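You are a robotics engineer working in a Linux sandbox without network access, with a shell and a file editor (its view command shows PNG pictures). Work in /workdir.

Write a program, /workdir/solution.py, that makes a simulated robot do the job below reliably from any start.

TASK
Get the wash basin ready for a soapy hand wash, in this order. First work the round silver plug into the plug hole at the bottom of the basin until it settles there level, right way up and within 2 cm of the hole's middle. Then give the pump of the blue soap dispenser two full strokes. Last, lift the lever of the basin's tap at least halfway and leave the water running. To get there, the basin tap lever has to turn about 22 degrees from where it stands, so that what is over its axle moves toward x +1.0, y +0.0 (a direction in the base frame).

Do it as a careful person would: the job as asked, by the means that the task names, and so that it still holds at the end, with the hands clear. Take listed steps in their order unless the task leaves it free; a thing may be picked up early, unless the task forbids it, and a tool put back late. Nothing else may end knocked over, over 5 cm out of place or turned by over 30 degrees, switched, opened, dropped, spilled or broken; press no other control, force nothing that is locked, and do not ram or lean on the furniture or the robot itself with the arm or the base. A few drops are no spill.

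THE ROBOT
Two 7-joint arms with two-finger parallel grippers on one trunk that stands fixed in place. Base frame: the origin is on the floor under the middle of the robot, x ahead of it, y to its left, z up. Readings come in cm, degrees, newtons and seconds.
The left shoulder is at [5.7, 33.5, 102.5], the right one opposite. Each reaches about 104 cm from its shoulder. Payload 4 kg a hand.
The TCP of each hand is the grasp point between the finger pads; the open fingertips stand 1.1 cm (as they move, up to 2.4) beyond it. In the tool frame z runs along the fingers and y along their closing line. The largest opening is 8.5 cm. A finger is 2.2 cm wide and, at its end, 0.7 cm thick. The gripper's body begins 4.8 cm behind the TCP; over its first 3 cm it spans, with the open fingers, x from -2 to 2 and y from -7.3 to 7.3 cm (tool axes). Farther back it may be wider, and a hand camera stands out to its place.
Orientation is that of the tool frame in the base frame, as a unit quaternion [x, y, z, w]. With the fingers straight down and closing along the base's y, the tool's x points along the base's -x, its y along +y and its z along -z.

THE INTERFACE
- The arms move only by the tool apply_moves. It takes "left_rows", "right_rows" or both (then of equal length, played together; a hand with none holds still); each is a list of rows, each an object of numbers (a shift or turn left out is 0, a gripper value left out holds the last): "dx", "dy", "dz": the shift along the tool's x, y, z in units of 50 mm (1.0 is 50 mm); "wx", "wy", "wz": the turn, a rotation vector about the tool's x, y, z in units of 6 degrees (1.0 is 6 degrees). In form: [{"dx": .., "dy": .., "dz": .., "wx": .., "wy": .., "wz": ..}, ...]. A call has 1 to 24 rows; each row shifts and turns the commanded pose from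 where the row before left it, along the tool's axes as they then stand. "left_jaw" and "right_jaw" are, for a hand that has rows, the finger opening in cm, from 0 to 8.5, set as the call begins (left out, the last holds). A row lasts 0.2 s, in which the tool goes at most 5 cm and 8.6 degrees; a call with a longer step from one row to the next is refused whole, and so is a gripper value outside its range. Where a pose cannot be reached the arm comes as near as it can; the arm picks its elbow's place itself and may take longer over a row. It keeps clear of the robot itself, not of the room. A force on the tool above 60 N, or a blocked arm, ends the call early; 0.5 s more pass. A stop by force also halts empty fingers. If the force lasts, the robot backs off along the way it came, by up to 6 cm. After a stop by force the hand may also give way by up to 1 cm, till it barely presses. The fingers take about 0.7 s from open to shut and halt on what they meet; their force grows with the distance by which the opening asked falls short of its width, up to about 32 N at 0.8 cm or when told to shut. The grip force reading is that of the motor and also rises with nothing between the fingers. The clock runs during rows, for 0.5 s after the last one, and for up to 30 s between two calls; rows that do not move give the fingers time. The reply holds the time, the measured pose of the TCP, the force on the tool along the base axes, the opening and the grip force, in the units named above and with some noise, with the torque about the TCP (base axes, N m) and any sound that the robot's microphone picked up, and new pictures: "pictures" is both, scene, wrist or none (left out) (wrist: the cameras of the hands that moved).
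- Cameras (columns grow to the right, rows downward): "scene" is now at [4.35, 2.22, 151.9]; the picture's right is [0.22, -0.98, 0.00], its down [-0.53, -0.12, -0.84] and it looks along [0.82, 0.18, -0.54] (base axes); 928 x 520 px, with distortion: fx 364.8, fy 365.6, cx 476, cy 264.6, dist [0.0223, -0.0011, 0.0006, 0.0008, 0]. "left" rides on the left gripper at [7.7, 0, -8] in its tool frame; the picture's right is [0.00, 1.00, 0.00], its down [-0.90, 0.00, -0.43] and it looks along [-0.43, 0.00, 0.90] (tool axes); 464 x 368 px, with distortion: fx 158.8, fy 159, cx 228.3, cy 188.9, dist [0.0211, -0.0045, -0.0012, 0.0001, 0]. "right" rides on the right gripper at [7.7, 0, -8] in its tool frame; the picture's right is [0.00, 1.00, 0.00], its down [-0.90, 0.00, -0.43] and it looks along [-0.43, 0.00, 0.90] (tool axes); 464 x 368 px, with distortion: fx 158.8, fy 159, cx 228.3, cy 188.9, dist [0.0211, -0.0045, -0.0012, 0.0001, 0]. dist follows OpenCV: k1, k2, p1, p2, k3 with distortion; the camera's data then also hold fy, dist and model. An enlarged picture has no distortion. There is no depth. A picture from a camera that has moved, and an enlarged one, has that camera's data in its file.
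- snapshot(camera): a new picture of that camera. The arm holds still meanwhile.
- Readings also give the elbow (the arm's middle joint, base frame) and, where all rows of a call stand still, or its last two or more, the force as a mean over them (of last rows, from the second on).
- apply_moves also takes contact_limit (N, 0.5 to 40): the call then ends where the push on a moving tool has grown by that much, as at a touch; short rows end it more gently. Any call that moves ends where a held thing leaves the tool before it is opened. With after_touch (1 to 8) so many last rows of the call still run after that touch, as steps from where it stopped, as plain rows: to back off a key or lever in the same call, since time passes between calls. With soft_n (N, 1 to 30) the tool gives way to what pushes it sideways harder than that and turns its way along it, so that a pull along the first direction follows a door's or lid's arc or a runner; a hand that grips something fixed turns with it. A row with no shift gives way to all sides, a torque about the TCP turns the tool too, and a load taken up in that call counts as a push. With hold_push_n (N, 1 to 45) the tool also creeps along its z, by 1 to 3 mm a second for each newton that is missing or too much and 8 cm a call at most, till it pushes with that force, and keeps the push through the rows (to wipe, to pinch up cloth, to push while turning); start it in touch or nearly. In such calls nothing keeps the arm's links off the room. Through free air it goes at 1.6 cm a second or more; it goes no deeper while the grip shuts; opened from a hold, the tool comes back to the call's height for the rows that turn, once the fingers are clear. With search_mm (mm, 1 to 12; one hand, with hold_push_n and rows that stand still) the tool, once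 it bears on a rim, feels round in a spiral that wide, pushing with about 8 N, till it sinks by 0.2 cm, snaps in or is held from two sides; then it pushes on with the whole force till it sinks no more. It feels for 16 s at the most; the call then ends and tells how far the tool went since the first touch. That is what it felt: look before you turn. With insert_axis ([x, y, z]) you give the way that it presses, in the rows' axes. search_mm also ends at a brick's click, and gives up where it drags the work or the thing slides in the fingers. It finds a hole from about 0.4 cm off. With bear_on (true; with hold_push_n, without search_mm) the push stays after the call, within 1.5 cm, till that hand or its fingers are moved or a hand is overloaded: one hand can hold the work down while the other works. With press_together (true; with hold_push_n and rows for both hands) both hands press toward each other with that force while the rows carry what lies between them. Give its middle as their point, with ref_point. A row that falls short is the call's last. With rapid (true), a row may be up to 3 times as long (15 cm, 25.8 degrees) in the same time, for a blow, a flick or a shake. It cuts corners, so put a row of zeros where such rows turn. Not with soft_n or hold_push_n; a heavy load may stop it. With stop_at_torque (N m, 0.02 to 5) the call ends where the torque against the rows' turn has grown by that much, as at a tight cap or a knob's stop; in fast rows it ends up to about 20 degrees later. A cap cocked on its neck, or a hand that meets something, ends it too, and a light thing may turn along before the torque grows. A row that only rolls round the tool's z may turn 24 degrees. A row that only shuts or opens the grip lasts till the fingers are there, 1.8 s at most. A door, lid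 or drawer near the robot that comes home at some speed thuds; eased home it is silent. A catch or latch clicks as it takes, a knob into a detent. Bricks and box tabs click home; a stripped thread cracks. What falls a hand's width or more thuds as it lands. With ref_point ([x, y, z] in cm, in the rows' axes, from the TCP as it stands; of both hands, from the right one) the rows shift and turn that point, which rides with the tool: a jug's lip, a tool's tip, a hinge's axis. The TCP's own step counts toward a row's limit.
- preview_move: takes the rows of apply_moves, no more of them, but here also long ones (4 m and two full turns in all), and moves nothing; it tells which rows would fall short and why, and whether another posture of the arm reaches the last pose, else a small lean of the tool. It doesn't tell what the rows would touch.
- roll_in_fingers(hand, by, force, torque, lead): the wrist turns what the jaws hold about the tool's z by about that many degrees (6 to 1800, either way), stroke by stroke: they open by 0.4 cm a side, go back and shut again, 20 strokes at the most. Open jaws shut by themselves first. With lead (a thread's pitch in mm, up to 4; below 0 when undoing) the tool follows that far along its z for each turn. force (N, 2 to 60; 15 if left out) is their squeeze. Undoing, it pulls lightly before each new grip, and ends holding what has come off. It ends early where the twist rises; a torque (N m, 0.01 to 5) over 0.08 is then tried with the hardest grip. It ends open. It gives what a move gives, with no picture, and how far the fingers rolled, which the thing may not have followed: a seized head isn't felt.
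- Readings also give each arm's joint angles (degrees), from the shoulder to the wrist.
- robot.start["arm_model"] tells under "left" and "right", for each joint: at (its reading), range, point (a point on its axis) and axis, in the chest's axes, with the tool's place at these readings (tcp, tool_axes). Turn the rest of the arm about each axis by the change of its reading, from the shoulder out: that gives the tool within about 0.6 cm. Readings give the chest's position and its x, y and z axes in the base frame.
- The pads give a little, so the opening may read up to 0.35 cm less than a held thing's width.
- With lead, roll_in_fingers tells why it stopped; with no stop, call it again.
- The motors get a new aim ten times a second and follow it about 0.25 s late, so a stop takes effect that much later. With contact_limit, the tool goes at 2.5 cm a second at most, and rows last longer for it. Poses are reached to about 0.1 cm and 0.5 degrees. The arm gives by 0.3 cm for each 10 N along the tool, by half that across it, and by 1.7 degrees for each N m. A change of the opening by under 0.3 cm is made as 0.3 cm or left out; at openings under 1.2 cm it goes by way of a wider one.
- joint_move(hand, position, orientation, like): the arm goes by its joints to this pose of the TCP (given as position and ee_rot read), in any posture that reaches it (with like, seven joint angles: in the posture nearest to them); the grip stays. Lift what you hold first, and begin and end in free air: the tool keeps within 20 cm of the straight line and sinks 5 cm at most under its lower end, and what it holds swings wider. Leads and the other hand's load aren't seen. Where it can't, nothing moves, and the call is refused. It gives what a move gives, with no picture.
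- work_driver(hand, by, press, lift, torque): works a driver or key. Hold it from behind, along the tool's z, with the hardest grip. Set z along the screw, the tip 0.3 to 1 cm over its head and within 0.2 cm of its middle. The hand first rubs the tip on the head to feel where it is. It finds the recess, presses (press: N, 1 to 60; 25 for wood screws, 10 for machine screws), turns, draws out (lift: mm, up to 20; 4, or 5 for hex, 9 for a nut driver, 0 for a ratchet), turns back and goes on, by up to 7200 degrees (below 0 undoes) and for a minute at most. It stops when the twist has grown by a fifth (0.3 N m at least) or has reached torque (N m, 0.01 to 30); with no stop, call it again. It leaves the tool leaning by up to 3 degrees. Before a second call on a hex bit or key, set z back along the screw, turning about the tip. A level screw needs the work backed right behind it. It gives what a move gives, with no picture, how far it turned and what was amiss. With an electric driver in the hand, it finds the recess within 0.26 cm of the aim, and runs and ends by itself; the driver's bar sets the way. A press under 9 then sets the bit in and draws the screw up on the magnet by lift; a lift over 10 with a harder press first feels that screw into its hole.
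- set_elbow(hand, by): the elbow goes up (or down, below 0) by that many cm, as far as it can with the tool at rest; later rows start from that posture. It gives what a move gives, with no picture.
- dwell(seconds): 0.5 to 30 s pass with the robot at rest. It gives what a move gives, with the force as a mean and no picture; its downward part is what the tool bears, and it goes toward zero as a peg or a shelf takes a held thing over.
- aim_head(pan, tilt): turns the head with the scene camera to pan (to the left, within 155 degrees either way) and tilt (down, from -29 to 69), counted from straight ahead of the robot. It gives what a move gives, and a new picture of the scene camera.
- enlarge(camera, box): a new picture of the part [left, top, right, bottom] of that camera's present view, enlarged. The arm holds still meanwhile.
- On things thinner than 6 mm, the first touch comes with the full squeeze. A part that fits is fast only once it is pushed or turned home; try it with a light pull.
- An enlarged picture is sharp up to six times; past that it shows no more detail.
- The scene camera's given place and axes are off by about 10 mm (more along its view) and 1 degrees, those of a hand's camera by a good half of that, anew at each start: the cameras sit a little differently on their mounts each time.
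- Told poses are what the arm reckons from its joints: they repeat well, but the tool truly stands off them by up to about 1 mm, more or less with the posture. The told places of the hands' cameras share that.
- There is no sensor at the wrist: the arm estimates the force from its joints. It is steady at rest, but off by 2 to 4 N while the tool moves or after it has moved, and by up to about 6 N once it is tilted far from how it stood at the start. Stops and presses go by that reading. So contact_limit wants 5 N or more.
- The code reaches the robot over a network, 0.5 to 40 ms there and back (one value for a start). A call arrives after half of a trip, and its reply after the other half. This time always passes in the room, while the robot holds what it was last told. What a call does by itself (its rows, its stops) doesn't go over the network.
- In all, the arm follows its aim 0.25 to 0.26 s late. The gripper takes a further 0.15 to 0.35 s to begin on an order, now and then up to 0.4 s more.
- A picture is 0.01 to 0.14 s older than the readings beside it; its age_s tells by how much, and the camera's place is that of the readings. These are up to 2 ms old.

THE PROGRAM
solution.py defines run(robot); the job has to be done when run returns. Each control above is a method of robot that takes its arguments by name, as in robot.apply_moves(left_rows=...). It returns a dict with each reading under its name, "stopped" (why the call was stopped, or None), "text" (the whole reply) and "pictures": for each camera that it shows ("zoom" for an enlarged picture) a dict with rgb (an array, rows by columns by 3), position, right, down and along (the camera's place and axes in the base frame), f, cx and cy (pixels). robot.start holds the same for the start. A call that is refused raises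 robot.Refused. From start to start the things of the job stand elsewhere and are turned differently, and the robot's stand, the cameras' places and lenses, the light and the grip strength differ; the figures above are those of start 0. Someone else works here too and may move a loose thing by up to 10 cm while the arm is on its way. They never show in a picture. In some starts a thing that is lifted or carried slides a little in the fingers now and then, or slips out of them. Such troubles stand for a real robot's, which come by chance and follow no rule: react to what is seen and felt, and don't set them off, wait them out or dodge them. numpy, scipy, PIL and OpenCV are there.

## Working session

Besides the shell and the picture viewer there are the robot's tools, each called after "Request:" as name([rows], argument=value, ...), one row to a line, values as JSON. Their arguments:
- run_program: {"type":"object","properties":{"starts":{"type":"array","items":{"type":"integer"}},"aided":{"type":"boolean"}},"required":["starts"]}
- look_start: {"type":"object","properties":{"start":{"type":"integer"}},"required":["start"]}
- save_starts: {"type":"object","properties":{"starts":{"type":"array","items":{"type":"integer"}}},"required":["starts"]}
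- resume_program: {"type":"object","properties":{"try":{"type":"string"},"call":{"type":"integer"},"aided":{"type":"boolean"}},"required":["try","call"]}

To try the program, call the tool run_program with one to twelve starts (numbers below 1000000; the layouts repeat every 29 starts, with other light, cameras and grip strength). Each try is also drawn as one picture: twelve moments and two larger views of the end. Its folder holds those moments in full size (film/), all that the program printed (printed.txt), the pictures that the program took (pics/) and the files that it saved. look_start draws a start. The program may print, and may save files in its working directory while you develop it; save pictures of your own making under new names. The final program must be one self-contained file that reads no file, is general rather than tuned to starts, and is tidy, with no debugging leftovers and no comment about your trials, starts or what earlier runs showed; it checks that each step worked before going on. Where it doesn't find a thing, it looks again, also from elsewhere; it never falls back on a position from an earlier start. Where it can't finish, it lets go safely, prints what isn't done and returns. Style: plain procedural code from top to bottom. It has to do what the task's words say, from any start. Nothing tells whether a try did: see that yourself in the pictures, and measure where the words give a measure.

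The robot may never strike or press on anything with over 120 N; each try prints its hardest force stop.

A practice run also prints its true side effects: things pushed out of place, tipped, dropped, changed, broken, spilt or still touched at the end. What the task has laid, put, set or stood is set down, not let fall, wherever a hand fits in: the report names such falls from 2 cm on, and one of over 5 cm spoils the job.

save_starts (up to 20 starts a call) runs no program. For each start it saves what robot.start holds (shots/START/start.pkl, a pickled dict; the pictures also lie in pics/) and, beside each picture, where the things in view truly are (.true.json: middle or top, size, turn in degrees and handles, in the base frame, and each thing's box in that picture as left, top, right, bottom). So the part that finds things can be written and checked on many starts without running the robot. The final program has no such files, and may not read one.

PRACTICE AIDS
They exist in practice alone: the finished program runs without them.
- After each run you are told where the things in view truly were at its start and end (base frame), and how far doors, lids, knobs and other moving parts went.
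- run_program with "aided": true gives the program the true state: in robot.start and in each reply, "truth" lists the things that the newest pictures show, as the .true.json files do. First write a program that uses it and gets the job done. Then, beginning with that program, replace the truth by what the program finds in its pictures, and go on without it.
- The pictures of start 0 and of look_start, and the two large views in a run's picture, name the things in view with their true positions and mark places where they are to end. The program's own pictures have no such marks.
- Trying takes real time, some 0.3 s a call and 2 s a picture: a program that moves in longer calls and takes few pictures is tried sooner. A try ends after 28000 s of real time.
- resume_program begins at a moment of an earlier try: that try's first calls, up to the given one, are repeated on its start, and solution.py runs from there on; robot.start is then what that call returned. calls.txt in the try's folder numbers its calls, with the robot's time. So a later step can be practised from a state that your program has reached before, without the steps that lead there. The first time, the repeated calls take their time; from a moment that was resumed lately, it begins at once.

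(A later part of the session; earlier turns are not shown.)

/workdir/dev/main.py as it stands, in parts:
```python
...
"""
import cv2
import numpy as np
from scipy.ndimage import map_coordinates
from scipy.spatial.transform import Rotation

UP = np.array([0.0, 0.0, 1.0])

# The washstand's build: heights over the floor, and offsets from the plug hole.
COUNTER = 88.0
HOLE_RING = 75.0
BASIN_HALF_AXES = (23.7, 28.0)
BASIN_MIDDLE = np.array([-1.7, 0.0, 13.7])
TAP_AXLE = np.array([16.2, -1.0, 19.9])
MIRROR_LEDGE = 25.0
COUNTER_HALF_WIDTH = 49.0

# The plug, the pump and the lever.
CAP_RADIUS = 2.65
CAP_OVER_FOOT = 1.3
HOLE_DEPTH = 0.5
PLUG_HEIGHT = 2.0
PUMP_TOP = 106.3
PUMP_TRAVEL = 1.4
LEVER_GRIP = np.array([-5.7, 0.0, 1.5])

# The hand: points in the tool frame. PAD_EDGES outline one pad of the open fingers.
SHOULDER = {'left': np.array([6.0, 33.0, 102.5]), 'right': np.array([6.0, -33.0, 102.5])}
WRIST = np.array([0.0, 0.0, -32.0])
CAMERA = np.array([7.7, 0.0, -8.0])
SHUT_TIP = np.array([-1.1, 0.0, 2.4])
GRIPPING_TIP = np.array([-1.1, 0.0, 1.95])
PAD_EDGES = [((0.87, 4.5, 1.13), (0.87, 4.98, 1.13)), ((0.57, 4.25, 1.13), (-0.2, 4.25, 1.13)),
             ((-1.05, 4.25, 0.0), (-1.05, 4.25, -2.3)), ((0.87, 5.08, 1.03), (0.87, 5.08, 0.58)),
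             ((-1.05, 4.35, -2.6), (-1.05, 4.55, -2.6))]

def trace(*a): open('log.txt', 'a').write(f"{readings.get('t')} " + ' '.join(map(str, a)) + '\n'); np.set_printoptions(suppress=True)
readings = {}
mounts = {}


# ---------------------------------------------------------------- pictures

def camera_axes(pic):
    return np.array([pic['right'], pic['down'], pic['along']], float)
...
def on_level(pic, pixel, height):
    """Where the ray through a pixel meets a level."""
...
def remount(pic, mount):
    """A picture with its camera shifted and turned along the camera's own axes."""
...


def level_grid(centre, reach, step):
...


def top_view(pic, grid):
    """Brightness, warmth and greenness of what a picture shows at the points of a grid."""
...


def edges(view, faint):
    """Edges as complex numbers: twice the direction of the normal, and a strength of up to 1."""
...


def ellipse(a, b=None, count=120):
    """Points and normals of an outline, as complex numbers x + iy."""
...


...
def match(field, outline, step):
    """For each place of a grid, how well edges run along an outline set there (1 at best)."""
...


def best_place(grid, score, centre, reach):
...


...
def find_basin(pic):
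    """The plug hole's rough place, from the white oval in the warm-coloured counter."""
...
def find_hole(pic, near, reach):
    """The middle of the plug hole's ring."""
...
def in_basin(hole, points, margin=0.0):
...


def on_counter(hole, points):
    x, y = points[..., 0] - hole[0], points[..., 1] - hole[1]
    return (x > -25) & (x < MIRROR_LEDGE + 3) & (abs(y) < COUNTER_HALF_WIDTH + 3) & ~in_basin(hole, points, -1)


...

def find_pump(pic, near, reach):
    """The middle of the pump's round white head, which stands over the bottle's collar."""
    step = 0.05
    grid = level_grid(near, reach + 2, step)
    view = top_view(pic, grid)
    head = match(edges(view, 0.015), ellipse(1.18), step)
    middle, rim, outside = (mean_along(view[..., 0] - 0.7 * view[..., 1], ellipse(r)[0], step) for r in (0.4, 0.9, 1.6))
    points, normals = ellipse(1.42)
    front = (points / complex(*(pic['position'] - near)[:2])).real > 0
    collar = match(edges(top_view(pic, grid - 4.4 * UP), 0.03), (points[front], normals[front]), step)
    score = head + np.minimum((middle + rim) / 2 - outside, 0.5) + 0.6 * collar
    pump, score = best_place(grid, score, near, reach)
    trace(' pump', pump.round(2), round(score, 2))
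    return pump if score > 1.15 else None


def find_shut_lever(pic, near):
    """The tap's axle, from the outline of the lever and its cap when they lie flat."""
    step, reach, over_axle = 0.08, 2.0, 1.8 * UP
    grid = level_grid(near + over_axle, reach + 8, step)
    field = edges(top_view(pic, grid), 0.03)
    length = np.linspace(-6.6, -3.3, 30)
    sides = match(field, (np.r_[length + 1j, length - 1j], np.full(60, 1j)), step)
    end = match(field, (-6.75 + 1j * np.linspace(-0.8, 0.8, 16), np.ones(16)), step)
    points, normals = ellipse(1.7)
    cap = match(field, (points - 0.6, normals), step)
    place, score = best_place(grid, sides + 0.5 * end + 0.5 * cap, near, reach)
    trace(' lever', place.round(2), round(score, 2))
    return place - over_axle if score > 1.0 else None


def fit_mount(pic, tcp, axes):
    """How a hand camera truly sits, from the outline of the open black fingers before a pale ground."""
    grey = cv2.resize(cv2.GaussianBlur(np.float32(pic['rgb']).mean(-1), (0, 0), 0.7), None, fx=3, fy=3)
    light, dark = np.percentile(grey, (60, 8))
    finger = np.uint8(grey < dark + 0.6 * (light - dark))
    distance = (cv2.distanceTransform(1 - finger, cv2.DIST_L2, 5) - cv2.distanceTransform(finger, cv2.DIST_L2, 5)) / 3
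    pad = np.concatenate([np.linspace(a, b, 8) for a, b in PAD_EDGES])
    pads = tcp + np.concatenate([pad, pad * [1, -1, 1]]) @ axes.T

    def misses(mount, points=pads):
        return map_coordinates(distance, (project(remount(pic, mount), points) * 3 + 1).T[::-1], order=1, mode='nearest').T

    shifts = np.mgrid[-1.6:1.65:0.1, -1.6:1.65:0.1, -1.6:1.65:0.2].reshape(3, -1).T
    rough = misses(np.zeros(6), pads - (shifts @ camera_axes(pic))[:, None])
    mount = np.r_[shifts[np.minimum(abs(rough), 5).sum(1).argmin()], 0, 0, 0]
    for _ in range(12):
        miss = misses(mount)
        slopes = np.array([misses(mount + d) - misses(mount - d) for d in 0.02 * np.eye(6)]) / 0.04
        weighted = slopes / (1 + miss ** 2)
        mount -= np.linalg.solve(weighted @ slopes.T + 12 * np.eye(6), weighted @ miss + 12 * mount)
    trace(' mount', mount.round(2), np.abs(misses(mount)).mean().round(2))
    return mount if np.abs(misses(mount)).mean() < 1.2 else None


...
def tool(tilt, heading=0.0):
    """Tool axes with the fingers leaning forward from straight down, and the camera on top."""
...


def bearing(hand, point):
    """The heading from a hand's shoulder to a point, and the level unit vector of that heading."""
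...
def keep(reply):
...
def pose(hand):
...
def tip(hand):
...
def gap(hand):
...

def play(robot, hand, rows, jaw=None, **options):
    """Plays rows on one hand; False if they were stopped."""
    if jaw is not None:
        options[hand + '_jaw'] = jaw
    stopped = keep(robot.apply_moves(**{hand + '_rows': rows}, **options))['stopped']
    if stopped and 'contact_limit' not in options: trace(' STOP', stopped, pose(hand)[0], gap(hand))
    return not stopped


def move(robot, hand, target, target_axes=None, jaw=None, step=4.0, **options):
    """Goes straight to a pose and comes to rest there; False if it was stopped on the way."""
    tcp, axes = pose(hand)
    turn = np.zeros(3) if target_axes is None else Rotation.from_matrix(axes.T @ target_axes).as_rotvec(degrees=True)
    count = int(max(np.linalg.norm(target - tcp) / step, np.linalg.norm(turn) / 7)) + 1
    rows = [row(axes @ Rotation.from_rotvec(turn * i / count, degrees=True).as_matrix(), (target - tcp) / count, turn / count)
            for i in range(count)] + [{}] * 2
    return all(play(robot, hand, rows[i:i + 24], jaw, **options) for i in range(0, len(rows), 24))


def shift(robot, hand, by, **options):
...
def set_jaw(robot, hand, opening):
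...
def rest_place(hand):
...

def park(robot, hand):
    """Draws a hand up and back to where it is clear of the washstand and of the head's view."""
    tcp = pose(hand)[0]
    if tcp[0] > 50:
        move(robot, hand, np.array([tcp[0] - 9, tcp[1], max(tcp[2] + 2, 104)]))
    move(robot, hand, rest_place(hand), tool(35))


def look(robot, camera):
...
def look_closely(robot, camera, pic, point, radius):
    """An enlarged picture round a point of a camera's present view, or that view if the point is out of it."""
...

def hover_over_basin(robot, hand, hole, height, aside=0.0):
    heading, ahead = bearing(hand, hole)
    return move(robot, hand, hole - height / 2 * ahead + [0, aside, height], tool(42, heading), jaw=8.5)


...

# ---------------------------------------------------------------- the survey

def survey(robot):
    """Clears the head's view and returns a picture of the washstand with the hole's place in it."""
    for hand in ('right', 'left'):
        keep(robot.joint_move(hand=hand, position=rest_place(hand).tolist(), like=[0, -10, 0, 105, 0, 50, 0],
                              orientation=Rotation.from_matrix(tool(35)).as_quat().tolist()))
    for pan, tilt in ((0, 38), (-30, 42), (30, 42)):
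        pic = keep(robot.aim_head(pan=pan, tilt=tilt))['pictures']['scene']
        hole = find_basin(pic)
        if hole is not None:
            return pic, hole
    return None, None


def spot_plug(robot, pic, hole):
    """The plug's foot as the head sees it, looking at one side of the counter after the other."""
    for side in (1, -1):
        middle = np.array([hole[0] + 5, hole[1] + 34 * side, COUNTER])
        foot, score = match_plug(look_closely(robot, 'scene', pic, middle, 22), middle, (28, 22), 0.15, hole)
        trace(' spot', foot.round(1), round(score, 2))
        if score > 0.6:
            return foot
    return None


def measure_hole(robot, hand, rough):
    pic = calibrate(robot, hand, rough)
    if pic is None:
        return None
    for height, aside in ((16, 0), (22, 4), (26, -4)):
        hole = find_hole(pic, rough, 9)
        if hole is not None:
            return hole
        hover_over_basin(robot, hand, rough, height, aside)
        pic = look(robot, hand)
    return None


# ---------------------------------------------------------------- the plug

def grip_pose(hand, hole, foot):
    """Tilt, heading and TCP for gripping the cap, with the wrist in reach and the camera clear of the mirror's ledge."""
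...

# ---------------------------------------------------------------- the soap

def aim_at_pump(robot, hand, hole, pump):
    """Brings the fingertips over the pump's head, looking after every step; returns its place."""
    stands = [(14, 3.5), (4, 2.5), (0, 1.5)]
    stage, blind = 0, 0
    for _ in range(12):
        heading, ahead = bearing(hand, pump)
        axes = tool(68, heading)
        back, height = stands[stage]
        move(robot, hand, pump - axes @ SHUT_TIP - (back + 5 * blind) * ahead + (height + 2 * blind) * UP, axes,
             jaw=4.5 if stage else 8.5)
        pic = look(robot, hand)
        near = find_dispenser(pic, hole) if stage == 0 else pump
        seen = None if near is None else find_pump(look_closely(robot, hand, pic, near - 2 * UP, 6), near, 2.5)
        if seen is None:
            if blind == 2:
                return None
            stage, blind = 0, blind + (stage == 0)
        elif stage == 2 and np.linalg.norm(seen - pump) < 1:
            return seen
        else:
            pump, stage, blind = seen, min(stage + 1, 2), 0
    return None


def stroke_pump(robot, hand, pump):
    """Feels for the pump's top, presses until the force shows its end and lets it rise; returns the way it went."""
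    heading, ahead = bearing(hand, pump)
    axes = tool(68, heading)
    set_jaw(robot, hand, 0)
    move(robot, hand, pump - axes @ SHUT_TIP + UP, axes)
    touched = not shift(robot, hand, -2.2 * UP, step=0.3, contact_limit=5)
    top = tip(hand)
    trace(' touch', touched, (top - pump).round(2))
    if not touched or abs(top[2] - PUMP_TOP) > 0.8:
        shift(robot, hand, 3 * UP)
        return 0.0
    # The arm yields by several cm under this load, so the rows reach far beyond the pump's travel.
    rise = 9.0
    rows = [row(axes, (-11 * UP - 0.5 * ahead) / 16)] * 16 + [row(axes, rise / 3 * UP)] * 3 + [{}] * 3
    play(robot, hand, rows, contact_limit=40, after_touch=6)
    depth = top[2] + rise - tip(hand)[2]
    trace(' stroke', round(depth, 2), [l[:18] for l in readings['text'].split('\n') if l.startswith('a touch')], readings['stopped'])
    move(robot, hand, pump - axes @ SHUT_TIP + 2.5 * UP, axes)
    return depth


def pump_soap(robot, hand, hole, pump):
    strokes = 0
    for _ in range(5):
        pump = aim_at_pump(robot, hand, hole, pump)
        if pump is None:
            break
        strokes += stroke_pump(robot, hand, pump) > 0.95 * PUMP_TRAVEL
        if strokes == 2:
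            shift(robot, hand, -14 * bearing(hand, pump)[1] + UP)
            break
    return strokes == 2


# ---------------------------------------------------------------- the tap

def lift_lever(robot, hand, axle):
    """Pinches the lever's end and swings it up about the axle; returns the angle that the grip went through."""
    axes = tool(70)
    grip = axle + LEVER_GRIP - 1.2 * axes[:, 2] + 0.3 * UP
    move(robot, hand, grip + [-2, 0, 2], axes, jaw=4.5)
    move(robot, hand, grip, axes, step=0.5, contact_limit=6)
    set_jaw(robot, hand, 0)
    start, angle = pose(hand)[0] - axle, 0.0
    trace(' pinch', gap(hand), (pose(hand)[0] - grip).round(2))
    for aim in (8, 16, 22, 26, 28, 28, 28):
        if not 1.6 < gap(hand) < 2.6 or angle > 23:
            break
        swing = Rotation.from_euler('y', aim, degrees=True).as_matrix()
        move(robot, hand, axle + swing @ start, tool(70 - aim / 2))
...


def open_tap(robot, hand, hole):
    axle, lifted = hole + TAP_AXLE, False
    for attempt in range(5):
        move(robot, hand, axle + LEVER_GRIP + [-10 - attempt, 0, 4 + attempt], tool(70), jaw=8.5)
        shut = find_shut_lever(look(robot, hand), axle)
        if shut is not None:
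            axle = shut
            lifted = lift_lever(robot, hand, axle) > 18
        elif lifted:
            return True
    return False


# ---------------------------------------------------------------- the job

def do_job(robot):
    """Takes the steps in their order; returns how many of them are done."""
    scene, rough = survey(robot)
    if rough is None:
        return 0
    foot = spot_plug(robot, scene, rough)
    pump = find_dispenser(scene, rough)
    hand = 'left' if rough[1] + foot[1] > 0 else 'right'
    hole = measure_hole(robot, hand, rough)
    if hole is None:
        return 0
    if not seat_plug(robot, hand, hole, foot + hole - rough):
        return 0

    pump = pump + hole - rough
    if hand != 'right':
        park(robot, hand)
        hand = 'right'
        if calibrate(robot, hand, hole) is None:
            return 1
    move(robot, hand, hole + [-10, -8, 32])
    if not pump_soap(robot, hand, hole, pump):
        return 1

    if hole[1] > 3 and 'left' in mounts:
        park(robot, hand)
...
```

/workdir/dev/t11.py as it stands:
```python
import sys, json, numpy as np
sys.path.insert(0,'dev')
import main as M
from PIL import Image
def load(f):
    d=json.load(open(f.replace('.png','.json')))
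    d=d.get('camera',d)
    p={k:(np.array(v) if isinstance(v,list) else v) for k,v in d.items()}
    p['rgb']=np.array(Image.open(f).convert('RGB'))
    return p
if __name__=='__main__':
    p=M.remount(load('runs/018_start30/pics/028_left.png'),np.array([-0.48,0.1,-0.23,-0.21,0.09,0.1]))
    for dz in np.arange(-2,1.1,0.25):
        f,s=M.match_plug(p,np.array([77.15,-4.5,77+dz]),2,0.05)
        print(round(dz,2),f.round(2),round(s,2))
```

```bash
cd /workdir && cp dev/main.py dev/main_v2.py && python3 - <<'EOF'
s=open('dev/main.py').read()
def between(a,b,new):
    global s
    i=s.index(a); j=s.index(b,i) if b else len(s)
    s=s[:i]+new+s[j:]

between("import cv2","# The hand: points",'''import cv2
import numpy as np
from scipy.ndimage import map_coordinates, maximum_filter
from scipy.spatial.transform import Rotation

UP = np.array([0.0, 0.0, 1.0])

# The washstand's build. The plug hole's ring is over the floor; all else counts from that ring's middle.
HOLE_RING = 75.0
HOLE_DEPTH = 0.5
COUNTER = 13.0
COUNTER_HALF_WIDTH = 49.0
BASIN_RIM = 14.3
BASIN_MIDDLE = np.array([-1.7, 0.0, 13.7])
BASIN_HALF_AXES = (23.7, 28.0)
BOWL_BACK, BOWL_FRONT, BOWL_SIDE = 10.7, 23.3, 22.0
TAP_AXLE = np.array([16.2, -1.0, 19.9])
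MIRROR_LEDGE = 25.0

# The plug, the pump and the lever.
PLUG_HEIGHT = 2.0
CAP_HEIGHT = 1.3
CAP_RADIUS = 2.65
DISPENSER_HEIGHT = 18.3
PUMP_TRAVEL = 1.4
LEVER_GRIP = np.array([-5.7, 0.0, 1.5])

''')
s=s.replace("GRIPPING_TIP = np.array([-1.1, 0.0, 1.95])\n","""GRIPPING_TIP = np.array([-1.1, 0.0, 1.95])
UNDERSIDE = np.array([[-1.1, 3.9, 1.95], [-1.1, -3.9, 1.95], [-2, 7, -4], [-2, -7, -4], [-8, 3, -10], [-8, -3, -10]])
""")
s=s.replace("mounts = {}\n","""mounts = {}


class Stuck(Exception):
    \"\"\"A move through what should be free air was stopped.\"\"\"
""",1)

between("def on_counter","def find_pump",'''def on_washstand(hole, points):
    x, y = points[..., 0] - hole[0], points[..., 1] - hole[1]
    return (x > -25) & (x < MIRROR_LEDGE + 3) & (abs(y) < COUNTER_HALF_WIDTH + 3)


def ground(hole, points):
    """The washstand's height under points: that of the bowl, of the basin's rim or of the counter."""
    x, y = points[..., 0] - hole[0], points[..., 1] - hole[1]
    outward = np.hypot(x / np.where(x > 0, BOWL_BACK, BOWL_FRONT), y / BOWL_SIDE)
    return hole[2] + np.where(in_basin(hole, points), BASIN_RIM * np.minimum(outward, 1) ** 3.2, COUNTER)


def plug_score(pic, grid, step, upright):
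    """For each place of a grid, how well a plug that stands there fits the picture.

    Upright, the cap's low cone shines in rays that cross every circle within its rim. Upside
    down, the plug shows its round foot. A ring just within the rim tells of the empty plug hole.
    """
    field = edges(top_view(pic, grid + (CAP_HEIGHT if upright else PLUG_HEIGHT - CAP_HEIGHT) * UP), 0.015)
    score = match(field, ellipse(CAP_RADIUS), step) - np.maximum(match(field, ellipse(2.0), step), 0)
    if upright:
        return score - 0.5 * np.mean([match(field, ellipse(r), step) for r in (0.9, 1.4, 1.9)], 0)
    foot = match(edges(top_view(pic, grid + PLUG_HEIGHT * UP), 0.015), ellipse(1.4), step)
    return score + 0.5 * maximum_filter(foot, int(0.7 / step))


def find_plug(pic, hole, near, reach, step=0.08):
    """The place on the washstand that looks most like the plug, whether it is upright, and its score."""
    grid = level_grid(near, np.add(reach, 3), step)
    grid[..., 2] = ground(hole, grid)
    may_rest = on_washstand(hole, grid) & ((grid[..., 2] < hole[2] + 4) | (grid[..., 2] > hole[2] + COUNTER - 0.1))
    fits = [(*best_place(grid, plug_score(pic, grid, step, upright) * may_rest, near, reach), upright)
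            for upright in (True, False)]
    place, score, upright = max(fits, key=lambda fit: fit[1])
    trace(' plug', [((f[0] - hole).round(2).tolist(), round(f[1], 2)) for f in fits])
    return place, upright, score


def find_held_plug(pic, near):
    """The foot of a plug that is held upright in the air, or None."""
    step, reach = 0.05, 2.0
    grids = (level_grid(near + dz * UP, reach + 3, step) for dz in np.linspace(-0.9, 0.9, 13))
    foot, score = max((best_place(grid, plug_score(pic, grid, step, True), near, reach) for grid in grids),
                      key=lambda fit: fit[1])
    trace(' held', (foot - near).round(2), round(score, 2))
    return foot if score > 0.45 else None


def find_dispenser(pic, hole):
    """The pump's rough place, over the largest patch of blue liquid on the counter."""
    r, g, b = np.moveaxis(cv2.GaussianBlur(np.float32(pic['rgb']), (0, 0), 0.8) + 6, -1, 0)
    _, _, stats, middles = cv2.connectedComponentsWithStats(np.uint8((b > 1.65 * r) & (b > 1.12 * g) & (b > 45)))
    pump, largest = None, 6.0
    for pixels, middle in zip(stats[1:, cv2.CC_STAT_AREA], middles[1:]):
        liquid = on_level(pic, middle, hole[2] + COUNTER + 6)
        area = pixels * ((liquid - pic['position']) @ pic['along'] / pic['f']) ** 2
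        if area > largest and on_washstand(hole, liquid - [2, 0, 0]) and not in_basin(hole, liquid, -3):
            pump, largest = np.r_[liquid[:2], hole[2] + COUNTER + DISPENSER_HEIGHT], area
    trace(' dispenser', pump, round(largest))
    return pump


''')
between("def find_shut_lever","def fit_mount",'''def find_lever(pic, near, reach, angle):
    """The tap's axle and its score, from the outline of the lever and its cap when lifted by an angle."""
    step, over_axle = 0.08, 1.8 * UP
    swing = Rotation.from_euler('y', angle, degrees=True).as_matrix()
    flat = level_grid(over_axle, reach + 8, step)
    field = edges(top_view(pic, near + flat @ swing.T), 0.03)
    length = np.linspace(-6.6, -3.3, 30)
    sides = match(field, (np.r_[length + 1j, length - 1j], np.full(60, 1j)), step)
    end = match(field, (-6.75 + 1j * np.linspace(-0.8, 0.8, 16), np.ones(16)), step)
    points, normals = ellipse(1.7)
    cap = match(field, (points - 0.6, normals), step)
    place, score = best_place(flat, sides + 0.5 * end + 0.5 * cap, over_axle, reach)
    return near + swing @ (place - over_axle), score


''')
between("def play(","def move(",'''def play(robot, hand, rows, jaw=None, **options):
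    """Plays rows on one hand; False if they ended at a touch or because the held thing slipped out."""
    if jaw is not None:
        options[hand + '_jaw'] = jaw
    stopped = keep(robot.apply_moves(**{hand + '_rows': rows}, **options))['stopped']
    if stopped and 'contact_limit' not in options: trace(' STOP', stopped, pose(hand)[0], gap(hand))
    if stopped and 'contact_limit' not in options and 'left the tool' not in stopped:
        raise Stuck(stopped)
    return not stopped


''')
s=s.replace('"""Goes straight to a pose and comes to rest there; False if it was stopped on the way."""','"""Goes straight to a pose and comes to rest there; False if the rows ended early."""')
s=s.replace("def park(robot, hand):",'''def swing_to(robot, hand, target, axes, like):
    """Goes to a pose by the joints, in the posture nearest to the given one."""
    quaternion = Rotation.from_matrix(axes).as_quat()
    return not keep(robot.joint_move(hand=hand, position=target.tolist(), orientation=quaternion.tolist(), like=like))['stopped']


def park(robot, hand):''')
between("def survey","# ---------------------------------------------------------------- the soap",'''def survey(robot):
    """Clears the head's view and returns a picture of the washstand with the hole's rough place in it."""
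    for hand in ('right', 'left'):
        swing_to(robot, hand, rest_place(hand), tool(35), REST_POSTURE)
    for pan, tilt in ((0, 38), (-30, 42), (30, 42)):
        pic = keep(robot.aim_head(pan=pan, tilt=tilt))['pictures']['scene']
        hole = find_basin(pic)
        if hole is not None:
            return pic, hole
    return None, None


def spot_plug(robot, pic, hole):
    """The plug's place as the head sees it, looking at one side of the counter after the other."""
    for side in (1, -1):
        middle = hole + [5, 34 * side, COUNTER]
        place, _, score = find_plug(look_closely(robot, 'scene', pic, middle, 22), hole, middle, (28, 22), 0.15)
        if score > 0.62:
            return place
    return None


def feel_height(robot, hand, point, force):
    """Lowers the shut fingers onto a point at the basin's bottom; returns the height at which they bear."""
    axes = tool(42, bearing(hand, point)[0])
    above = point + 2 * UP - axes @ SHUT_TIP
    move(robot, hand, above + UP, axes, jaw=0)
    move(robot, hand, above, axes)
    shift(robot, hand, -6 * UP, step=0.3, contact_limit=force)
    height = tip(hand)[2]
    trace(' feel', force, tip(hand).round(2))
    move(robot, hand, above + UP, axes)
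    return height


def measure_hole(robot, hand, rough):
    """The plug hole's place, as the hand camera sees it and at the height that the fingers feel."""
    if not calibrate(robot, hand, rough):
        return None
    for height, aside in ((16, 0), (22, 4), (26, -4)):
        hover_over_basin(robot, hand, rough, height, aside)
        hole = find_hole(look(robot, hand), rough, 9)
        if hole is not None:
            hole[2] = feel_height(robot, hand, hole - HOLE_DEPTH * UP, 6) + HOLE_DEPTH
            hover_over_basin(robot, hand, hole, 24)
            if abs(hole[2] - HOLE_RING) < 0.8:
                return hole
    return None


# ---------------------------------------------------------------- the plug

def search_plug(robot, hand, hole):
    """Looks for the plug from over the basin and the counter; returns its place and whether it is upright."""
    shift(robot, hand, max(hole[2] + 26 - pose(hand)[0][2], 0) * UP - [3, 0, 0], jaw=8.5)
    best = None, True, 0.55
    for x, y in ((-1, 0), (0, 32), (12, 34), (-8, 36), (0, -30)):
        middle = hole + [x, y, COUNTER if y else 2]
        if abs(middle[1] - SHOULDER[hand][1]) < 55:
            move(robot, hand, np.r_[middle[:2] - [9, 0], hole[2] + 27], tool(42))
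            if not y:
                hover_over_basin(robot, hand, hole, 16)
            best = max(best, find_plug(look(robot, hand), hole, middle, 16), key=lambda fit: fit[2])
            shift(robot, hand, (hole[2] + 27 - pose(hand)[0][2]) * UP)
        if best[2] > 0.75:
            break
    return best[:2]


def grip_pose(hand, hole, place):
    """Tilt, heading and TCP for gripping the cap, with the wrist in reach and the hand clear of rim, wall and ledge."""
    choices = []
    for turn in (0, -25, 25, -50, 50):
        heading = turn + (bearing(hand, place)[0] if place[2] < hole[2] + 5 else 0)
        for tilt in range(42, 59):
            axes = tool(tilt, heading)
            slope = np.tan(np.radians(tilt))
            tcp = place + tool(90, heading)[:, 2] * 0.65 * (slope - 1 / slope) + 0.15 * UP - axes @ GRIPPING_TIP
            wrist, underside = tcp + axes @ WRIST, tcp + UNDERSIDE @ axes.T
            in_reach = np.linalg.norm(wrist + 3 * UP - SHOULDER[hand]) < 71
            if in_reach and (tcp + axes @ CAMERA)[0] < hole[0] + MIRROR_LEDGE - 3.2:
                break
        if turn == 0 or in_reach and abs(wrist[1] - hole[1]) < COUNTER_HALF_WIDTH + 2:
            room = (underside[:, 2] - ground(hole, underside)).min()
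            choices.append((min(room, -0.2), tilt, heading, tcp))
    return max(choices, key=lambda choice: choice[0])[1:]


def holds_plug(hand):
    return 4.8 < gap(hand) < 5.8


def pick_plug(robot, hand, hole, place):
    """Closes in on the plug, looking after every step, and lifts it.

    Returns the tool's tilt and the middle of the plug's underside in the tool frame, or None.
    """
    stands = [(-8, 0, 11), (-2, 0, 4), (0, 0, 0)]
    stage, blind, misses = 0, 0, 0
    for _ in range(14):
        tilt, heading, tcp = grip_pose(hand, hole, place)
        axes = tool(tilt, heading)
        if stage < 2:
            move(robot, hand, tcp + stands[stage] + np.multiply((-4, -3, 4), blind), axes, jaw=7)
        else:
            move(robot, hand, tcp + 2.2 * UP, axes)
            move(robot, hand, tcp, axes, step=0.4, contact_limit=6)
        trace(' stage', stage, tilt, round(heading), (pose(hand)[0] - tcp).round(2))
        seen, _, score = find_plug(look(robot, hand), hole, place, (15, 12, 2)[stage])
        still = score > 0.55 and np.linalg.norm((seen - place)[:2]) < (25, 1.5, 0.6)[stage]
        if stage == 2:
            if still:
                set_jaw(robot, hand, 0)
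                trace(' grip', gap(hand))
                held = axes.T @ (seen - pose(hand)[0]) * [1, 0, 1]
                if holds_plug(hand) and shift(robot, hand, 3.3 * UP - [0.5, 0, 0], step=1) and holds_plug(hand):
                    return tilt, held
                set_jaw(robot, hand, 7)
                misses += 1
            shift(robot, hand, 4 * UP - [1, 0, 0])
        if blind == 2 and score < 0.55 or misses == 2:
            return None
        if score > 0.55:
            place, stage, blind = seen, stage + 1 if still and stage < 2 else 1, 0
        else:
            stage, blind = 0, blind + (stage == 0)
    return None


def turn_plug_over(robot, hole, place):
    """The right hand lifts the overturned plug and the left takes it from the other side; returns as pick_plug."""
    park(robot, 'left')
    grip = pick_plug(robot, 'right', hole, place) if calibrate(robot, 'right', hole) else None
    if grip is not None:
        tilt, held = grip
        middle = hole + [-9, 0, 29]
        giver = GIVER_LEVEL @ tool(tilt)
        hover_over_basin(robot, 'right', hole, 22, jaw=None)
        swing_to(robot, 'right', middle - giver @ held, giver, [5, 48, 0, 100, -118, 73, 9])
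    if grip is None or not holds_plug('right'):
        park(robot, 'right')
        return None

    # Seen in the taker's level frame, the plug stands upright under the left hand as it would on a table.
    taker = TAKER_LEVEL @ tool(42)
    held = GRIPPING_TIP - 0.2 * tool(42)[2] * -1
    foot = middle - PLUG_HEIGHT * TAKER_LEVEL[:, 2]
    for height in (12, 4):
        move(robot, 'left', foot + height * TAKER_LEVEL[:, 2] - taker @ held, taker, jaw=7.5)
    pic = look(robot, 'left')
    seen = find_held_plug({**pic, **{key: pic[key] @ TAKER_LEVEL for key in ('position', 'right', 'down', 'along')}},
                          foot @ TAKER_LEVEL)
    if seen is not None:
        foot = TAKER_LEVEL @ np.r_[seen[:2], (foot @ TAKER_LEVEL)[2]]
        move(robot, 'left', foot + 2.5 * TAKER_LEVEL[:, 2] - taker @ held, taker)
        move(robot, 'left', foot - taker @ held, taker, step=0.4, contact_limit=6)
        trace(' take', (pose('left')[0] - foot + taker @ held).round(2))
        set_jaw(robot, 'left', 0)
    trace(' gaps', gap('left'), gap('right'))
    giver, taker = ('right', 'left') if holds_plug('left') else ('left', 'right')
    set_jaw(robot, giver, 7.5)
    shift(robot, giver, -10 * pose(giver)[1][:, 2], step=2)
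    swing_to(robot, giver, rest_place(giver), tool(35), REST_POSTURE)
    hover_over_basin(robot, taker, hole, 22, jaw=None)
    if taker == 'left':
        return 42, held
    lower_plug(robot, 'right', hole, *grip)
    park(robot, 'right')
    return None


def lower_plug(robot, hand, hole, tilt, held):
    """Carries the held plug low along the bowl's wall, stands it in the hole and lets go; False if it slips out."""
    seat = hole - HOLE_DEPTH * UP
    tcp, axes = pose(hand)
    x, y, _ = tcp + axes @ held - hole
    way = [(seat + [-1, np.sign(y) * out, up], 0) for out, up in ((18.5, 16.8), (14, 10.5), (10, 6)) if out < abs(y)]
    for foot, heading in way + [(seat + 2.5 * UP, bearing(hand, hole)[0])]:
        axes = tool(min(tilt, 46), heading)
        if not move(robot, hand, foot - axes @ held, axes, step=1.5) or not holds_plug(hand):
            return False
    seen = find_held_plug(look(robot, hand), foot)
    shift(robot, hand, (foot - (foot if seen is None else seen)) * [1, 1, 0] - UP)
    shift(robot, hand, -3 * UP, step=0.3, contact_limit=6)
    trace(' down', (pose(hand)[0] + axes @ held - seat).round(2))
    set_down = holds_plug(hand)
    set_jaw(robot, hand, 7)
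    shift(robot, hand, 3 * UP - 2 * bearing(hand, hole)[1], step=2)
    return set_down


def plug_in_hole(robot, hand, hole):
    """The plug's place if it is seen upright over the hole, or None."""
    heading, ahead = bearing(hand, hole)
    move(robot, hand, hole - 5 * ahead + 7 * UP, tool(42, heading), jaw=7)
    place, upright, score = find_plug(look(robot, hand), hole, hole, 6)
    return place if upright and score > 0.55 and np.linalg.norm((place - hole)[:2]) < 1.2 else None


def press_plug(robot, hand, hole):
    """Presses on the middle of the cap; True once the plug is felt and seen to sit on the hole's floor."""
    top = hole[2] - HOLE_DEPTH + PLUG_HEIGHT
    for force in (18, 27, 36):
        place = plug_in_hole(robot, hand, hole)
        if place is None:
            break
        if abs(feel_height(robot, hand, np.r_[place[:2], top], force) - top) < 0.15:
            return plug_in_hole(robot, hand, hole) is not None
    return False


def seat_plug(robot, hand, hole, place):
    upright = True
    for _ in range(6):
        if place is None:
            place, upright = search_plug(robot, hand, hole)
        if place is None:
            return False
        if upright or place[2] > hole[2] + 5:
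            grip = pick_plug(robot, hand, hole, place)
        elif hand == 'left':
            grip = turn_plug_over(robot, hole, place)
        else:
            return False
        if grip is not None and lower_plug(robot, hand, hole, *grip) and press_plug(robot, hand, hole):
            return True
        place = None
    return False


''')
between("def hover_over_basin","# ---------------------------------------------------------------- the survey",'''def hover_over_basin(robot, hand, hole, height, aside=0.0, jaw=8.5):
    heading, ahead = bearing(hand, hole)
    move(robot, hand, hole - height / 2 * ahead + [0, aside, height], tool(42, heading), jaw=jaw)


def calibrate(robot, hand, hole):
    """Holds the open fingers before the white basin to learn how their camera sits; False if they aren't made out."""
    hover_over_basin(robot, hand, hole, 28)
    for height, aside in ((16, 0), (18, 4), (20, -4)):
        if hand not in mounts:
            hover_over_basin(robot, hand, hole, height, aside)
            mount = fit_mount(look_closely(robot, hand, look(robot, hand), pose(hand)[0], 6.5), *pose(hand))
            if mount is not None:
                mounts[hand] = mount
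    return hand in mounts


''')
s=s.replace("def trace(","""REST_POSTURE = [0, -10, 0, 105, 0, 50, 0]

# The level that a plug was picked from, as it lies in the giving and in the taking hand at a pass.
GIVER_LEVEL = Rotation.from_euler('ZYX', [28.2, 36.6, 132.0], degrees=True).as_matrix()
TAKER_LEVEL = GIVER_LEVEL @ [[0, 1, 0], [1, 0, 0], [0, 0, -1]]

def trace(""",1)
between("def aim_at_pump","def stroke_pump",'''def search_dispenser(robot, hand, hole):
    for aside in (-12, -26, 10):
        move(robot, hand, hole + [-6, aside, 36], tool(68), jaw=8.5)
        pump = find_dispenser(look(robot, hand), hole)
        if pump is not None:
            return pump
    return None


def aim_at_pump(robot, hand, hole, pump):
    """Brings the fingertips over the pump's head, looking after every step; returns its place, or None."""
    for back, height in ((14, 3.5), (4, 2.5), (0, 1.5)):
        heading, ahead = bearing(hand, pump)
        axes = tool(68, heading)
        move(robot, hand, pump - axes @ SHUT_TIP - back * ahead + height * UP, axes, jaw=8.5 if back > 10 else 4.5)
        pic = look(robot, hand)
        near = find_dispenser(pic, hole) if back > 10 else pump
        pump = None if near is None else find_pump(look_closely(robot, hand, pic, near - 2 * UP, 6), near, 2.5)
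        if pump is None:
            return None
    return pump


''')
s=s.replace("abs(top[2] - PUMP_TOP) > 0.8","abs(top[2] - pump[2]) > 0.9")
between("def pump_soap","# ---------------------------------------------------------------- the tap",'''def pump_soap(robot, hand, hole):
    strokes, pump = 0, None
    for _ in range(7):
        if pump is None:
            pump = search_dispenser(robot, hand, hole)
        if pump is None:
            return False
        pump = aim_at_pump(robot, hand, hole, pump)
        if pump is not None and stroke_pump(robot, hand, pump) > 0.95 * PUMP_TRAVEL:
            strokes += 1
        if strokes == 2:
            shift(robot, hand, -14 * bearing(hand, pump)[1] + UP)
            return True
    return False


''')
between("def open_tap",None,'''def open_tap(robot, hand, hole):
    """Lifts the lever until a look from the side shows it well over halfway up."""
    axle, found = hole + TAP_AXLE, False
    for attempt in range(5):
        move(robot, hand, axle + LEVER_GRIP + [-10 - attempt, 0, 4 + attempt], tool(70), jaw=8.5)
        pic = look(robot, hand)
        fits = [(*find_lever(pic, axle, 0.5 if found else 2.0, angle), angle) for angle in range(0, 29 if found else 1, 4)]
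        trace(' lever', [(f[2], round(f[1], 2)) for f in fits], (fits[0][0] - hole - TAP_AXLE).round(2))
        seen, score, angle = max(fits, key=lambda fit: fit[1])
        if not found and score > 1.0:
            axle, found = seen, True
        if found and angle >= 20:
            return True
        if found:
            lift_lever(robot, hand, axle)
    return False


# ---------------------------------------------------------------- the job

def do_job(robot, to_do):
    """Takes the steps in their order, striking each off the list once it is checked."""
    scene, rough = survey(robot)
    if rough is None:
        return
    plug = spot_plug(robot, scene, rough)
    hand = 'left' if rough[1] + (rough[1] + 30 if plug is None else plug[1]) > -12 else 'right'
    hole = measure_hole(robot, hand, rough)
    if hole is None or not seat_plug(robot, hand, hole, None if plug is None else plug + hole - rough):
        return
    to_do.pop(0)

    if hand == 'left':
        park(robot, 'left')
    if not calibrate(robot, 'right', hole):
        return
    hover_over_basin(robot, 'right', hole, 30)
    if not pump_soap(robot, 'right', hole):
        return
    to_do.pop(0)

    hand = hand if hole[1] > 3 else 'right'
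    if hand == 'left':
        park(robot, 'right')
    if open_tap(robot, hand, hole):
        to_do.pop(0)


def let_go(robot, hand):
    """Sets down what a hand still holds and draws the hand clear."""
    if holds_plug(hand):
        shift(robot, hand, -30 * UP, step=0.5, contact_limit=6)
    if pose(hand)[0][0] > 50:
        set_jaw(robot, hand, 7)
        park(robot, hand)


def run(robot):
    readings.clear()
    mounts.clear()
    keep(robot.start)
    to_do = ['seating the plug', 'two strokes of the soap pump', 'opening the tap']
    try:
        do_job(robot, to_do)
    except (Stuck, robot.Refused) as reason:
        print('Broke off:', reason)
    for hand in ('left', 'right'):
        try:
            let_go(robot, hand)
        except (Stuck, robot.Refused) as reason:
            print(f'The {hand} hand is not clear:', reason)
    print('Not done: ' + ', '.join(to_do) if to_do else 'The basin is ready.')
''')
s=s.replace("held = GRIPPING_TIP - 0.2 * tool(42)[2] * -1","held = GRIPPING_TIP + tool(42).T @ (0.2 * UP)")
open('dev/main.py','w').write(s)
EOF
python3 -m pyflakes dev/main.py 2>/dev/null || python3 -c "import ast;ast.parse(open('dev/main.py').read())"
cat > dev/t14.py <<'EOF'
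import sys,re,glob,json; sys.path.insert(0,'dev')
from t11 import *
np.set_printoptions(suppress=True,precision=2,linewidth=200)
M.trace=lambda *a: None
def arr(t): return np.array([float(x) for x in t.split()])
for d in sorted(glob.glob('runs/023_*')):
    txt=open(d+'/log.txt').read()
    mounts=[arr(x) for x in re.findall(r'mount \[(.*?)\]',txt)]
    lev=re.findall(r'lever \[(.*?)\]',txt)
    if not lev: continue
    axle=arr(lev[0])-[0,0,1.8]
    fs=[f for f in sorted(glob.glob(d+'/pics/*.png')) if f.endswith(('left.png','right.png'))][-2:]
    for f in fs:
        p=M.remount(load(f),mounts[0 if 'left' in f else 1])
        print(d[-7:],f[-9:-4],np.array([M.find_lever(p,axle,0.5,a)[1] for a in range(0,33,4)]))
EOF
python3 dev/t14.py
```

```text
start34 right [1.42 1.39 0.87 0.64 0.36 0.46 0.33 0.38 0.5 ]
start34 right [0.19 0.42 0.53 0.66 0.85 0.54 0.95 0.67 0.42]
start35 right [1.46 1.56 0.9  0.56 0.46 0.55 0.53 0.37 0.22]
start35 right [0.26 0.66 0.78 0.67 0.68 0.48 0.74 0.81 0.42]
start36 right [1.48 1.59 1.15 0.78 0.43 0.5  0.36 0.44 0.67]
start36 right [0.13 0.34 0.45 0.51 0.72 0.46 0.93 0.81 0.36]
start38 _left [1.58 1.51 1.04 0.72 0.37 0.61 0.5  0.43 0.42]
start38 _left [0.26 0.6  0.7  0.78 0.79 0.5  0.87 0.74 0.55]
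start39 right [1.57 1.44 0.89 0.51 0.4  0.4  0.5  0.41 0.25]
start39 right [0.25 0.55 0.62 0.82 0.76 0.42 0.66 0.62 0.31]
start40 right [1.43 1.44 0.91 0.54 0.38 0.51 0.47 0.41 0.24]
start40 right [0.18 0.51 0.55 0.71 0.81 0.53 0.84 0.69 0.31]
start41 right [1.46 1.35 0.99 0.69 0.38 0.51 0.55 0.43 0.49]
start41 right [0.17 0.5  0.49 0.56 0.66 0.37 0.82 0.79 0.68]
start42 _left [1.56 1.46 0.98 0.64 0.41 0.55 0.52 0.59 0.28]
start42 _left [0.11 0.6  0.81 0.53 0.87 0.4  1.13 1.06 0.46]
start43 right [1.51 1.28 0.99 0.8  0.33 0.61 0.59 0.39 0.48]
start43 right [0.26 0.65 0.74 0.76 0.88 0.54 0.78 0.76 0.38]
start45 right [1.42 1.35 0.92 0.45 0.36 0.29 0.45 0.26 0.2 ]
start45 right [0.3  0.52 0.59 0.76 0.8  0.61 0.81 0.79 0.5 ]
start46 _left [1.47 1.31 0.89 0.6  0.26 0.42 0.49 0.4  0.21]
start46 _left [0.15 0.52 0.56 0.69 0.64 0.46 0.51 0.48 0.3 ]
```

```bash
cd /workdir && python3 - <<'EOF'
s=open('dev/main.py').read()
def between(a,b,new):
    global s
    i=s.index(a); j=s.index(b,i) if b else len(s)
    s=s[:i]+new+s[j:]
s=s.replace('''def find_lever(pic, near, reach, angle):''','''def lifted(angle):
    """The turn that lifts the tap's lever by an angle."""
    return Rotation.from_euler('y', angle, degrees=True).as_matrix()


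def find_lever(pic, near, reach, angle):''')
s=s.replace('''    step, over_axle = 0.08, 1.8 * UP
    swing = Rotation.from_euler('y', angle, degrees=True).as_matrix()
''','''    step, over_axle, swing = 0.08, 1.8 * UP, lifted(angle)
''')
between("def lift_lever","# ---------------------------------------------------------------- the job",'''def lift_lever(robot, hand, axle, angle):
    """Pinches the end of the lever, which stands at an angle, and swings it up; returns the angle it is left at."""
    axes = tool(70 - angle / 2)
    grip = axle + lifted(angle) @ LEVER_GRIP - 1.2 * axes[:, 2] + 0.3 * UP
    move(robot, hand, grip + [-2, 0, 2], axes, jaw=4.5)
    move(robot, hand, grip, axes, step=0.5, contact_limit=6)
    set_jaw(robot, hand, 0)
    trace(' pinch', gap(hand), (pose(hand)[0] - grip).round(2))
    shut = lifted(-angle) @ (pose(hand)[0] - axle)
    for aim in (8, 16, 22, 26, 28, 28, 28):
        if aim > angle and angle < 23 and 1.6 < gap(hand) < 2.6:
            move(robot, hand, axle + lifted(aim) @ shut, tool(70 - aim / 2))
            now = pose(hand)[0] - axle
            angle = np.degrees(np.arctan2(now[2], -now[0]) - np.arctan2(shut[2], -shut[0]))
            trace(' swing', aim, round(angle, 1), readings[hand + '_ft_force'])
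    set_jaw(robot, hand, 4.5)
    shift(robot, hand, -5 * pose(hand)[1][:, 2])
    return angle


def open_tap(robot, hand, hole):
    """Lifts the lever until a look shows it well over halfway up."""
    axle, found, angle = hole + TAP_AXLE, False, 0
    for attempt in range(6):
        stand = LEVER_GRIP + [-10, 0, 4] + attempt // 2 * np.array([-1, 0, 2])
        move(robot, hand, axle + lifted(angle) @ stand, tool(70 - angle), jaw=8.5)
        pic = look(robot, hand)
        fits = [(*find_lever(pic, axle, 0.5 if found else 2.0, a), a) for a in range(0, 29 if found else 1, 4)]
        trace(' lever', [(f[2], round(f[1], 2)) for f in fits], (fits[0][0] - hole - TAP_AXLE).round(2))
        seen, score, seen_angle = max(fits, key=lambda fit: fit[1])
        if score > 1.0:
            if seen_angle >= 20:
                return True
            axle, found = axle if found else seen, True
            angle = lift_lever(robot, hand, axle, seen_angle)
    return False


''')
open('dev/main.py','w').write(s)
EOF
cp dev/main.py solution.py
```

```text
(no output)
```

Request:
run_program(starts=[37,47,53,31])

```text
start 37: the program ran to its end; ended at 156 s after 96 calls; force stops 0; side effects: none; picture: runs/030_start37/film.png
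truly, at the start (base frame, cm): basin plug middle [81.4, 47.4, 89.0], turned 143.0 degrees; soap dispenser pump middle [98.9, -9.5, 105.7], slid to -0.0 (shut 0.0, open 1.4); basin tap lever middle [91.6, 4.5, 95.7], turned to -0.0 degrees (shut 0.0, open 28.0)
truly, at the end (base frame, cm): soap dispenser pump middle [98.9, -9.5, 105.7], slid to -0.0 (shut 0.0, open 1.4); basin tap lever middle [92.2, 4.5, 96.5], turned to 27.7 degrees (shut 0.0, open 28.0)
truly, parts that move: soap dispenser pump slides from 0 (shut) to 14 (open) mm: -0 at the start, -0 to -0 on the way, -0 at the end; basin tap lever turns from 0 (shut) to 28 (open) degrees: -0 at the start, -0 to 27.7 on the way, 27.7 at the end; vanity centre door turns from 0 (shut) to 88 (open) degrees: 0 at the start, 0 to 0 on the way, 0 at the end; vanity second door turns from 0 (shut) to 88 (open) degrees: 0 at the start, 0 to 0 on the way, 0 at the end; vanity fourth door turns from 0 (shut) to 88 (open) degrees: 0 at the start, 0 to 0 on the way, 0 at the end; vanity first door turns from 0 (shut) to 88 (open) degrees: 0 at the start, 0 to 0 on the way, 0 at the end; shower gel flip cap turns from 0 (shut) to 130 (open) degrees: -0 at the start, -0 to -0 on the way, -0 at the end; shampoo flip cap turns from 0 (shut) to 130 (open) degrees: -0 at the start, -0 to -0 on the way, -0 at the end
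The basin is ready.

start 47: the program ran to its end; ended at 157 s after 97 calls; force stops 0; side effects: none; picture: runs/030_start47/film.png
truly, at the start (base frame, cm): basin plug middle [69.9, 49.4, 89.0], turned 163.0 degrees; soap dispenser pump middle [98.9, -9.5, 105.7], slid to -0.0 (shut 0.0, open 1.4); basin tap lever middle [91.6, 4.5, 95.7], turned to -0.0 degrees (shut 0.0, open 28.0)
truly, at the end (base frame, cm): soap dispenser pump middle [99.0, -9.5, 105.7], slid to -0.0 (shut 0.0, open 1.4); basin tap lever middle [92.2, 4.5, 96.5], turned to 28.0 degrees (shut 0.0, open 28.0)
truly, parts that move: soap dispenser pump slides from 0 (shut) to 14 (open) mm: -0 at the start, -0 to -0 on the way, -0 at the end; basin tap lever turns from 0 (shut) to 28 (open) degrees: -0 at the start, -0 to 28 on the way, 28 at the end; vanity centre door turns from 0 (shut) to 88 (open) degrees: 0 at the start, 0 to 0 on the way, 0 at the end; vanity second door turns from 0 (shut) to 88 (open) degrees: 0 at the start, 0 to 0 on the way, 0 at the end; vanity fourth door turns from 0 (shut) to 88 (open) degrees: 0 at the start, 0 to 0 on the way, 0 at the end; vanity first door turns from 0 (shut) to 88 (open) degrees: 0 at the start, 0 to 0 on the way, 0 at the end; shower gel flip cap turns from 0 (shut) to 130 (open) degrees: -0 at the start, -0 to -0 on the way, -0 at the end; shampoo flip cap turns from 0 (shut) to 130 (open) degrees: -0 at the start, -0 to -0 on the way, -0 at the end
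The basin is ready.

start 53: the program ran to its end; ended at 142 s after 91 calls; force stops 0; side effects: none; picture: runs/030_start53/film.png
truly, at the start (base frame, cm): basin plug middle [84.3, -1.7, 89.0], turned 107.0 degrees; soap dispenser pump middle [83.9, -58.8, 105.7], slid to -0.0 (shut 0.0, open 1.4); basin tap lever middle [76.6, -45.5, 95.7], turned to -0.0 degrees (shut 0.0, open 28.0)
truly, at the end (base frame, cm): soap dispenser pump middle [83.9, -58.8, 105.7], slid to -0.0 (shut 0.0, open 1.4); basin tap lever middle [77.2, -45.5, 96.5], turned to 28.0 degrees (shut 0.0, open 28.0)
truly, parts that move: soap dispenser pump slides from 0 (shut) to 14 (open) mm: -0 at the start, -0 to -0 on the way, -0 at the end; basin tap lever turns from 0 (shut) to 28 (open) degrees: -0 at the start, -0 to 28 on the way, 28 at the end; shower gel flip cap turns from 0 (shut) to 130 (open) degrees: -0 at the start, -0 to -0 on the way, -0 at the end; vanity centre door turns from 0 (shut) to 88 (open) degrees: 0 at the start, 0 to 0 on the way, 0 at the end; vanity second door turns from 0 (shut) to 88 (open) degrees: 0 at the start, 0 to 0 on the way, 0 at the end; vanity first door turns from 0 (shut) to 88 (open) degrees: 0 at the start, 0 to 0 on the way, 0 at the end; shampoo flip cap turns from 0 (shut) to 130 (open) degrees: -0 at the start, -0 to -0 on the way, -0 at the end
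The basin is ready.

start 31: the program ran to its end; ended at 150 s after 96 calls; force stops 0; side effects: none; picture: runs/030_start31/film.png
truly, at the start (base frame, cm): basin plug middle [98.2, 34.9, 89.0], turned -43.0 degrees; soap dispenser pump middle [98.9, -30.4, 105.7], slid to -0.0 (shut 0.0, open 1.4); basin tap lever middle [91.6, -10.5, 95.7], turned to -0.0 degrees (shut 0.0, open 28.0)
truly, at the end (base frame, cm): basin plug middle [77.4, -9.5, 75.5], turned -67.0 degrees; soap dispenser pump middle [99.0, -30.4, 105.7], slid to -0.0 (shut 0.0, open 1.4); basin tap lever middle [92.2, -10.5, 96.5], turned to 28.0 degrees (shut 0.0, open 28.0)
truly, parts that move: soap dispenser pump slides from 0 (shut) to 14 (open) mm: -0 at the start, -0 to -0 on the way, -0 at the end; basin tap lever turns from 0 (shut) to 28 (open) degrees: -0 at the start, -0 to 28 on the way, 28 at the end; vanity centre door turns from 0 (shut) to 88 (open) degrees: 0 at the start, 0 to 0 on the way, 0 at the end; vanity second door turns from 0 (shut) to 88 (open) degrees: 0 at the start, 0 to 0 on the way, 0 at the end; vanity fourth door turns from 0 (shut) to 88 (open) degrees: 0 at the start, 0 to 0 on the way, 0 at the end; vanity first door turns from 0 (shut) to 88 (open) degrees: 0 at the start, 0 to 0 on the way, 0 at the end; shower gel flip cap turns from 0 (shut) to 130 (open) degrees: -0 at the start, -0 to -0 on the way, -0 at the end; shampoo flip cap turns from 0 (shut) to 130 (open) degrees: -0 at the start, -0 to -0 on the way, -0 at the end
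The basin is ready.
```

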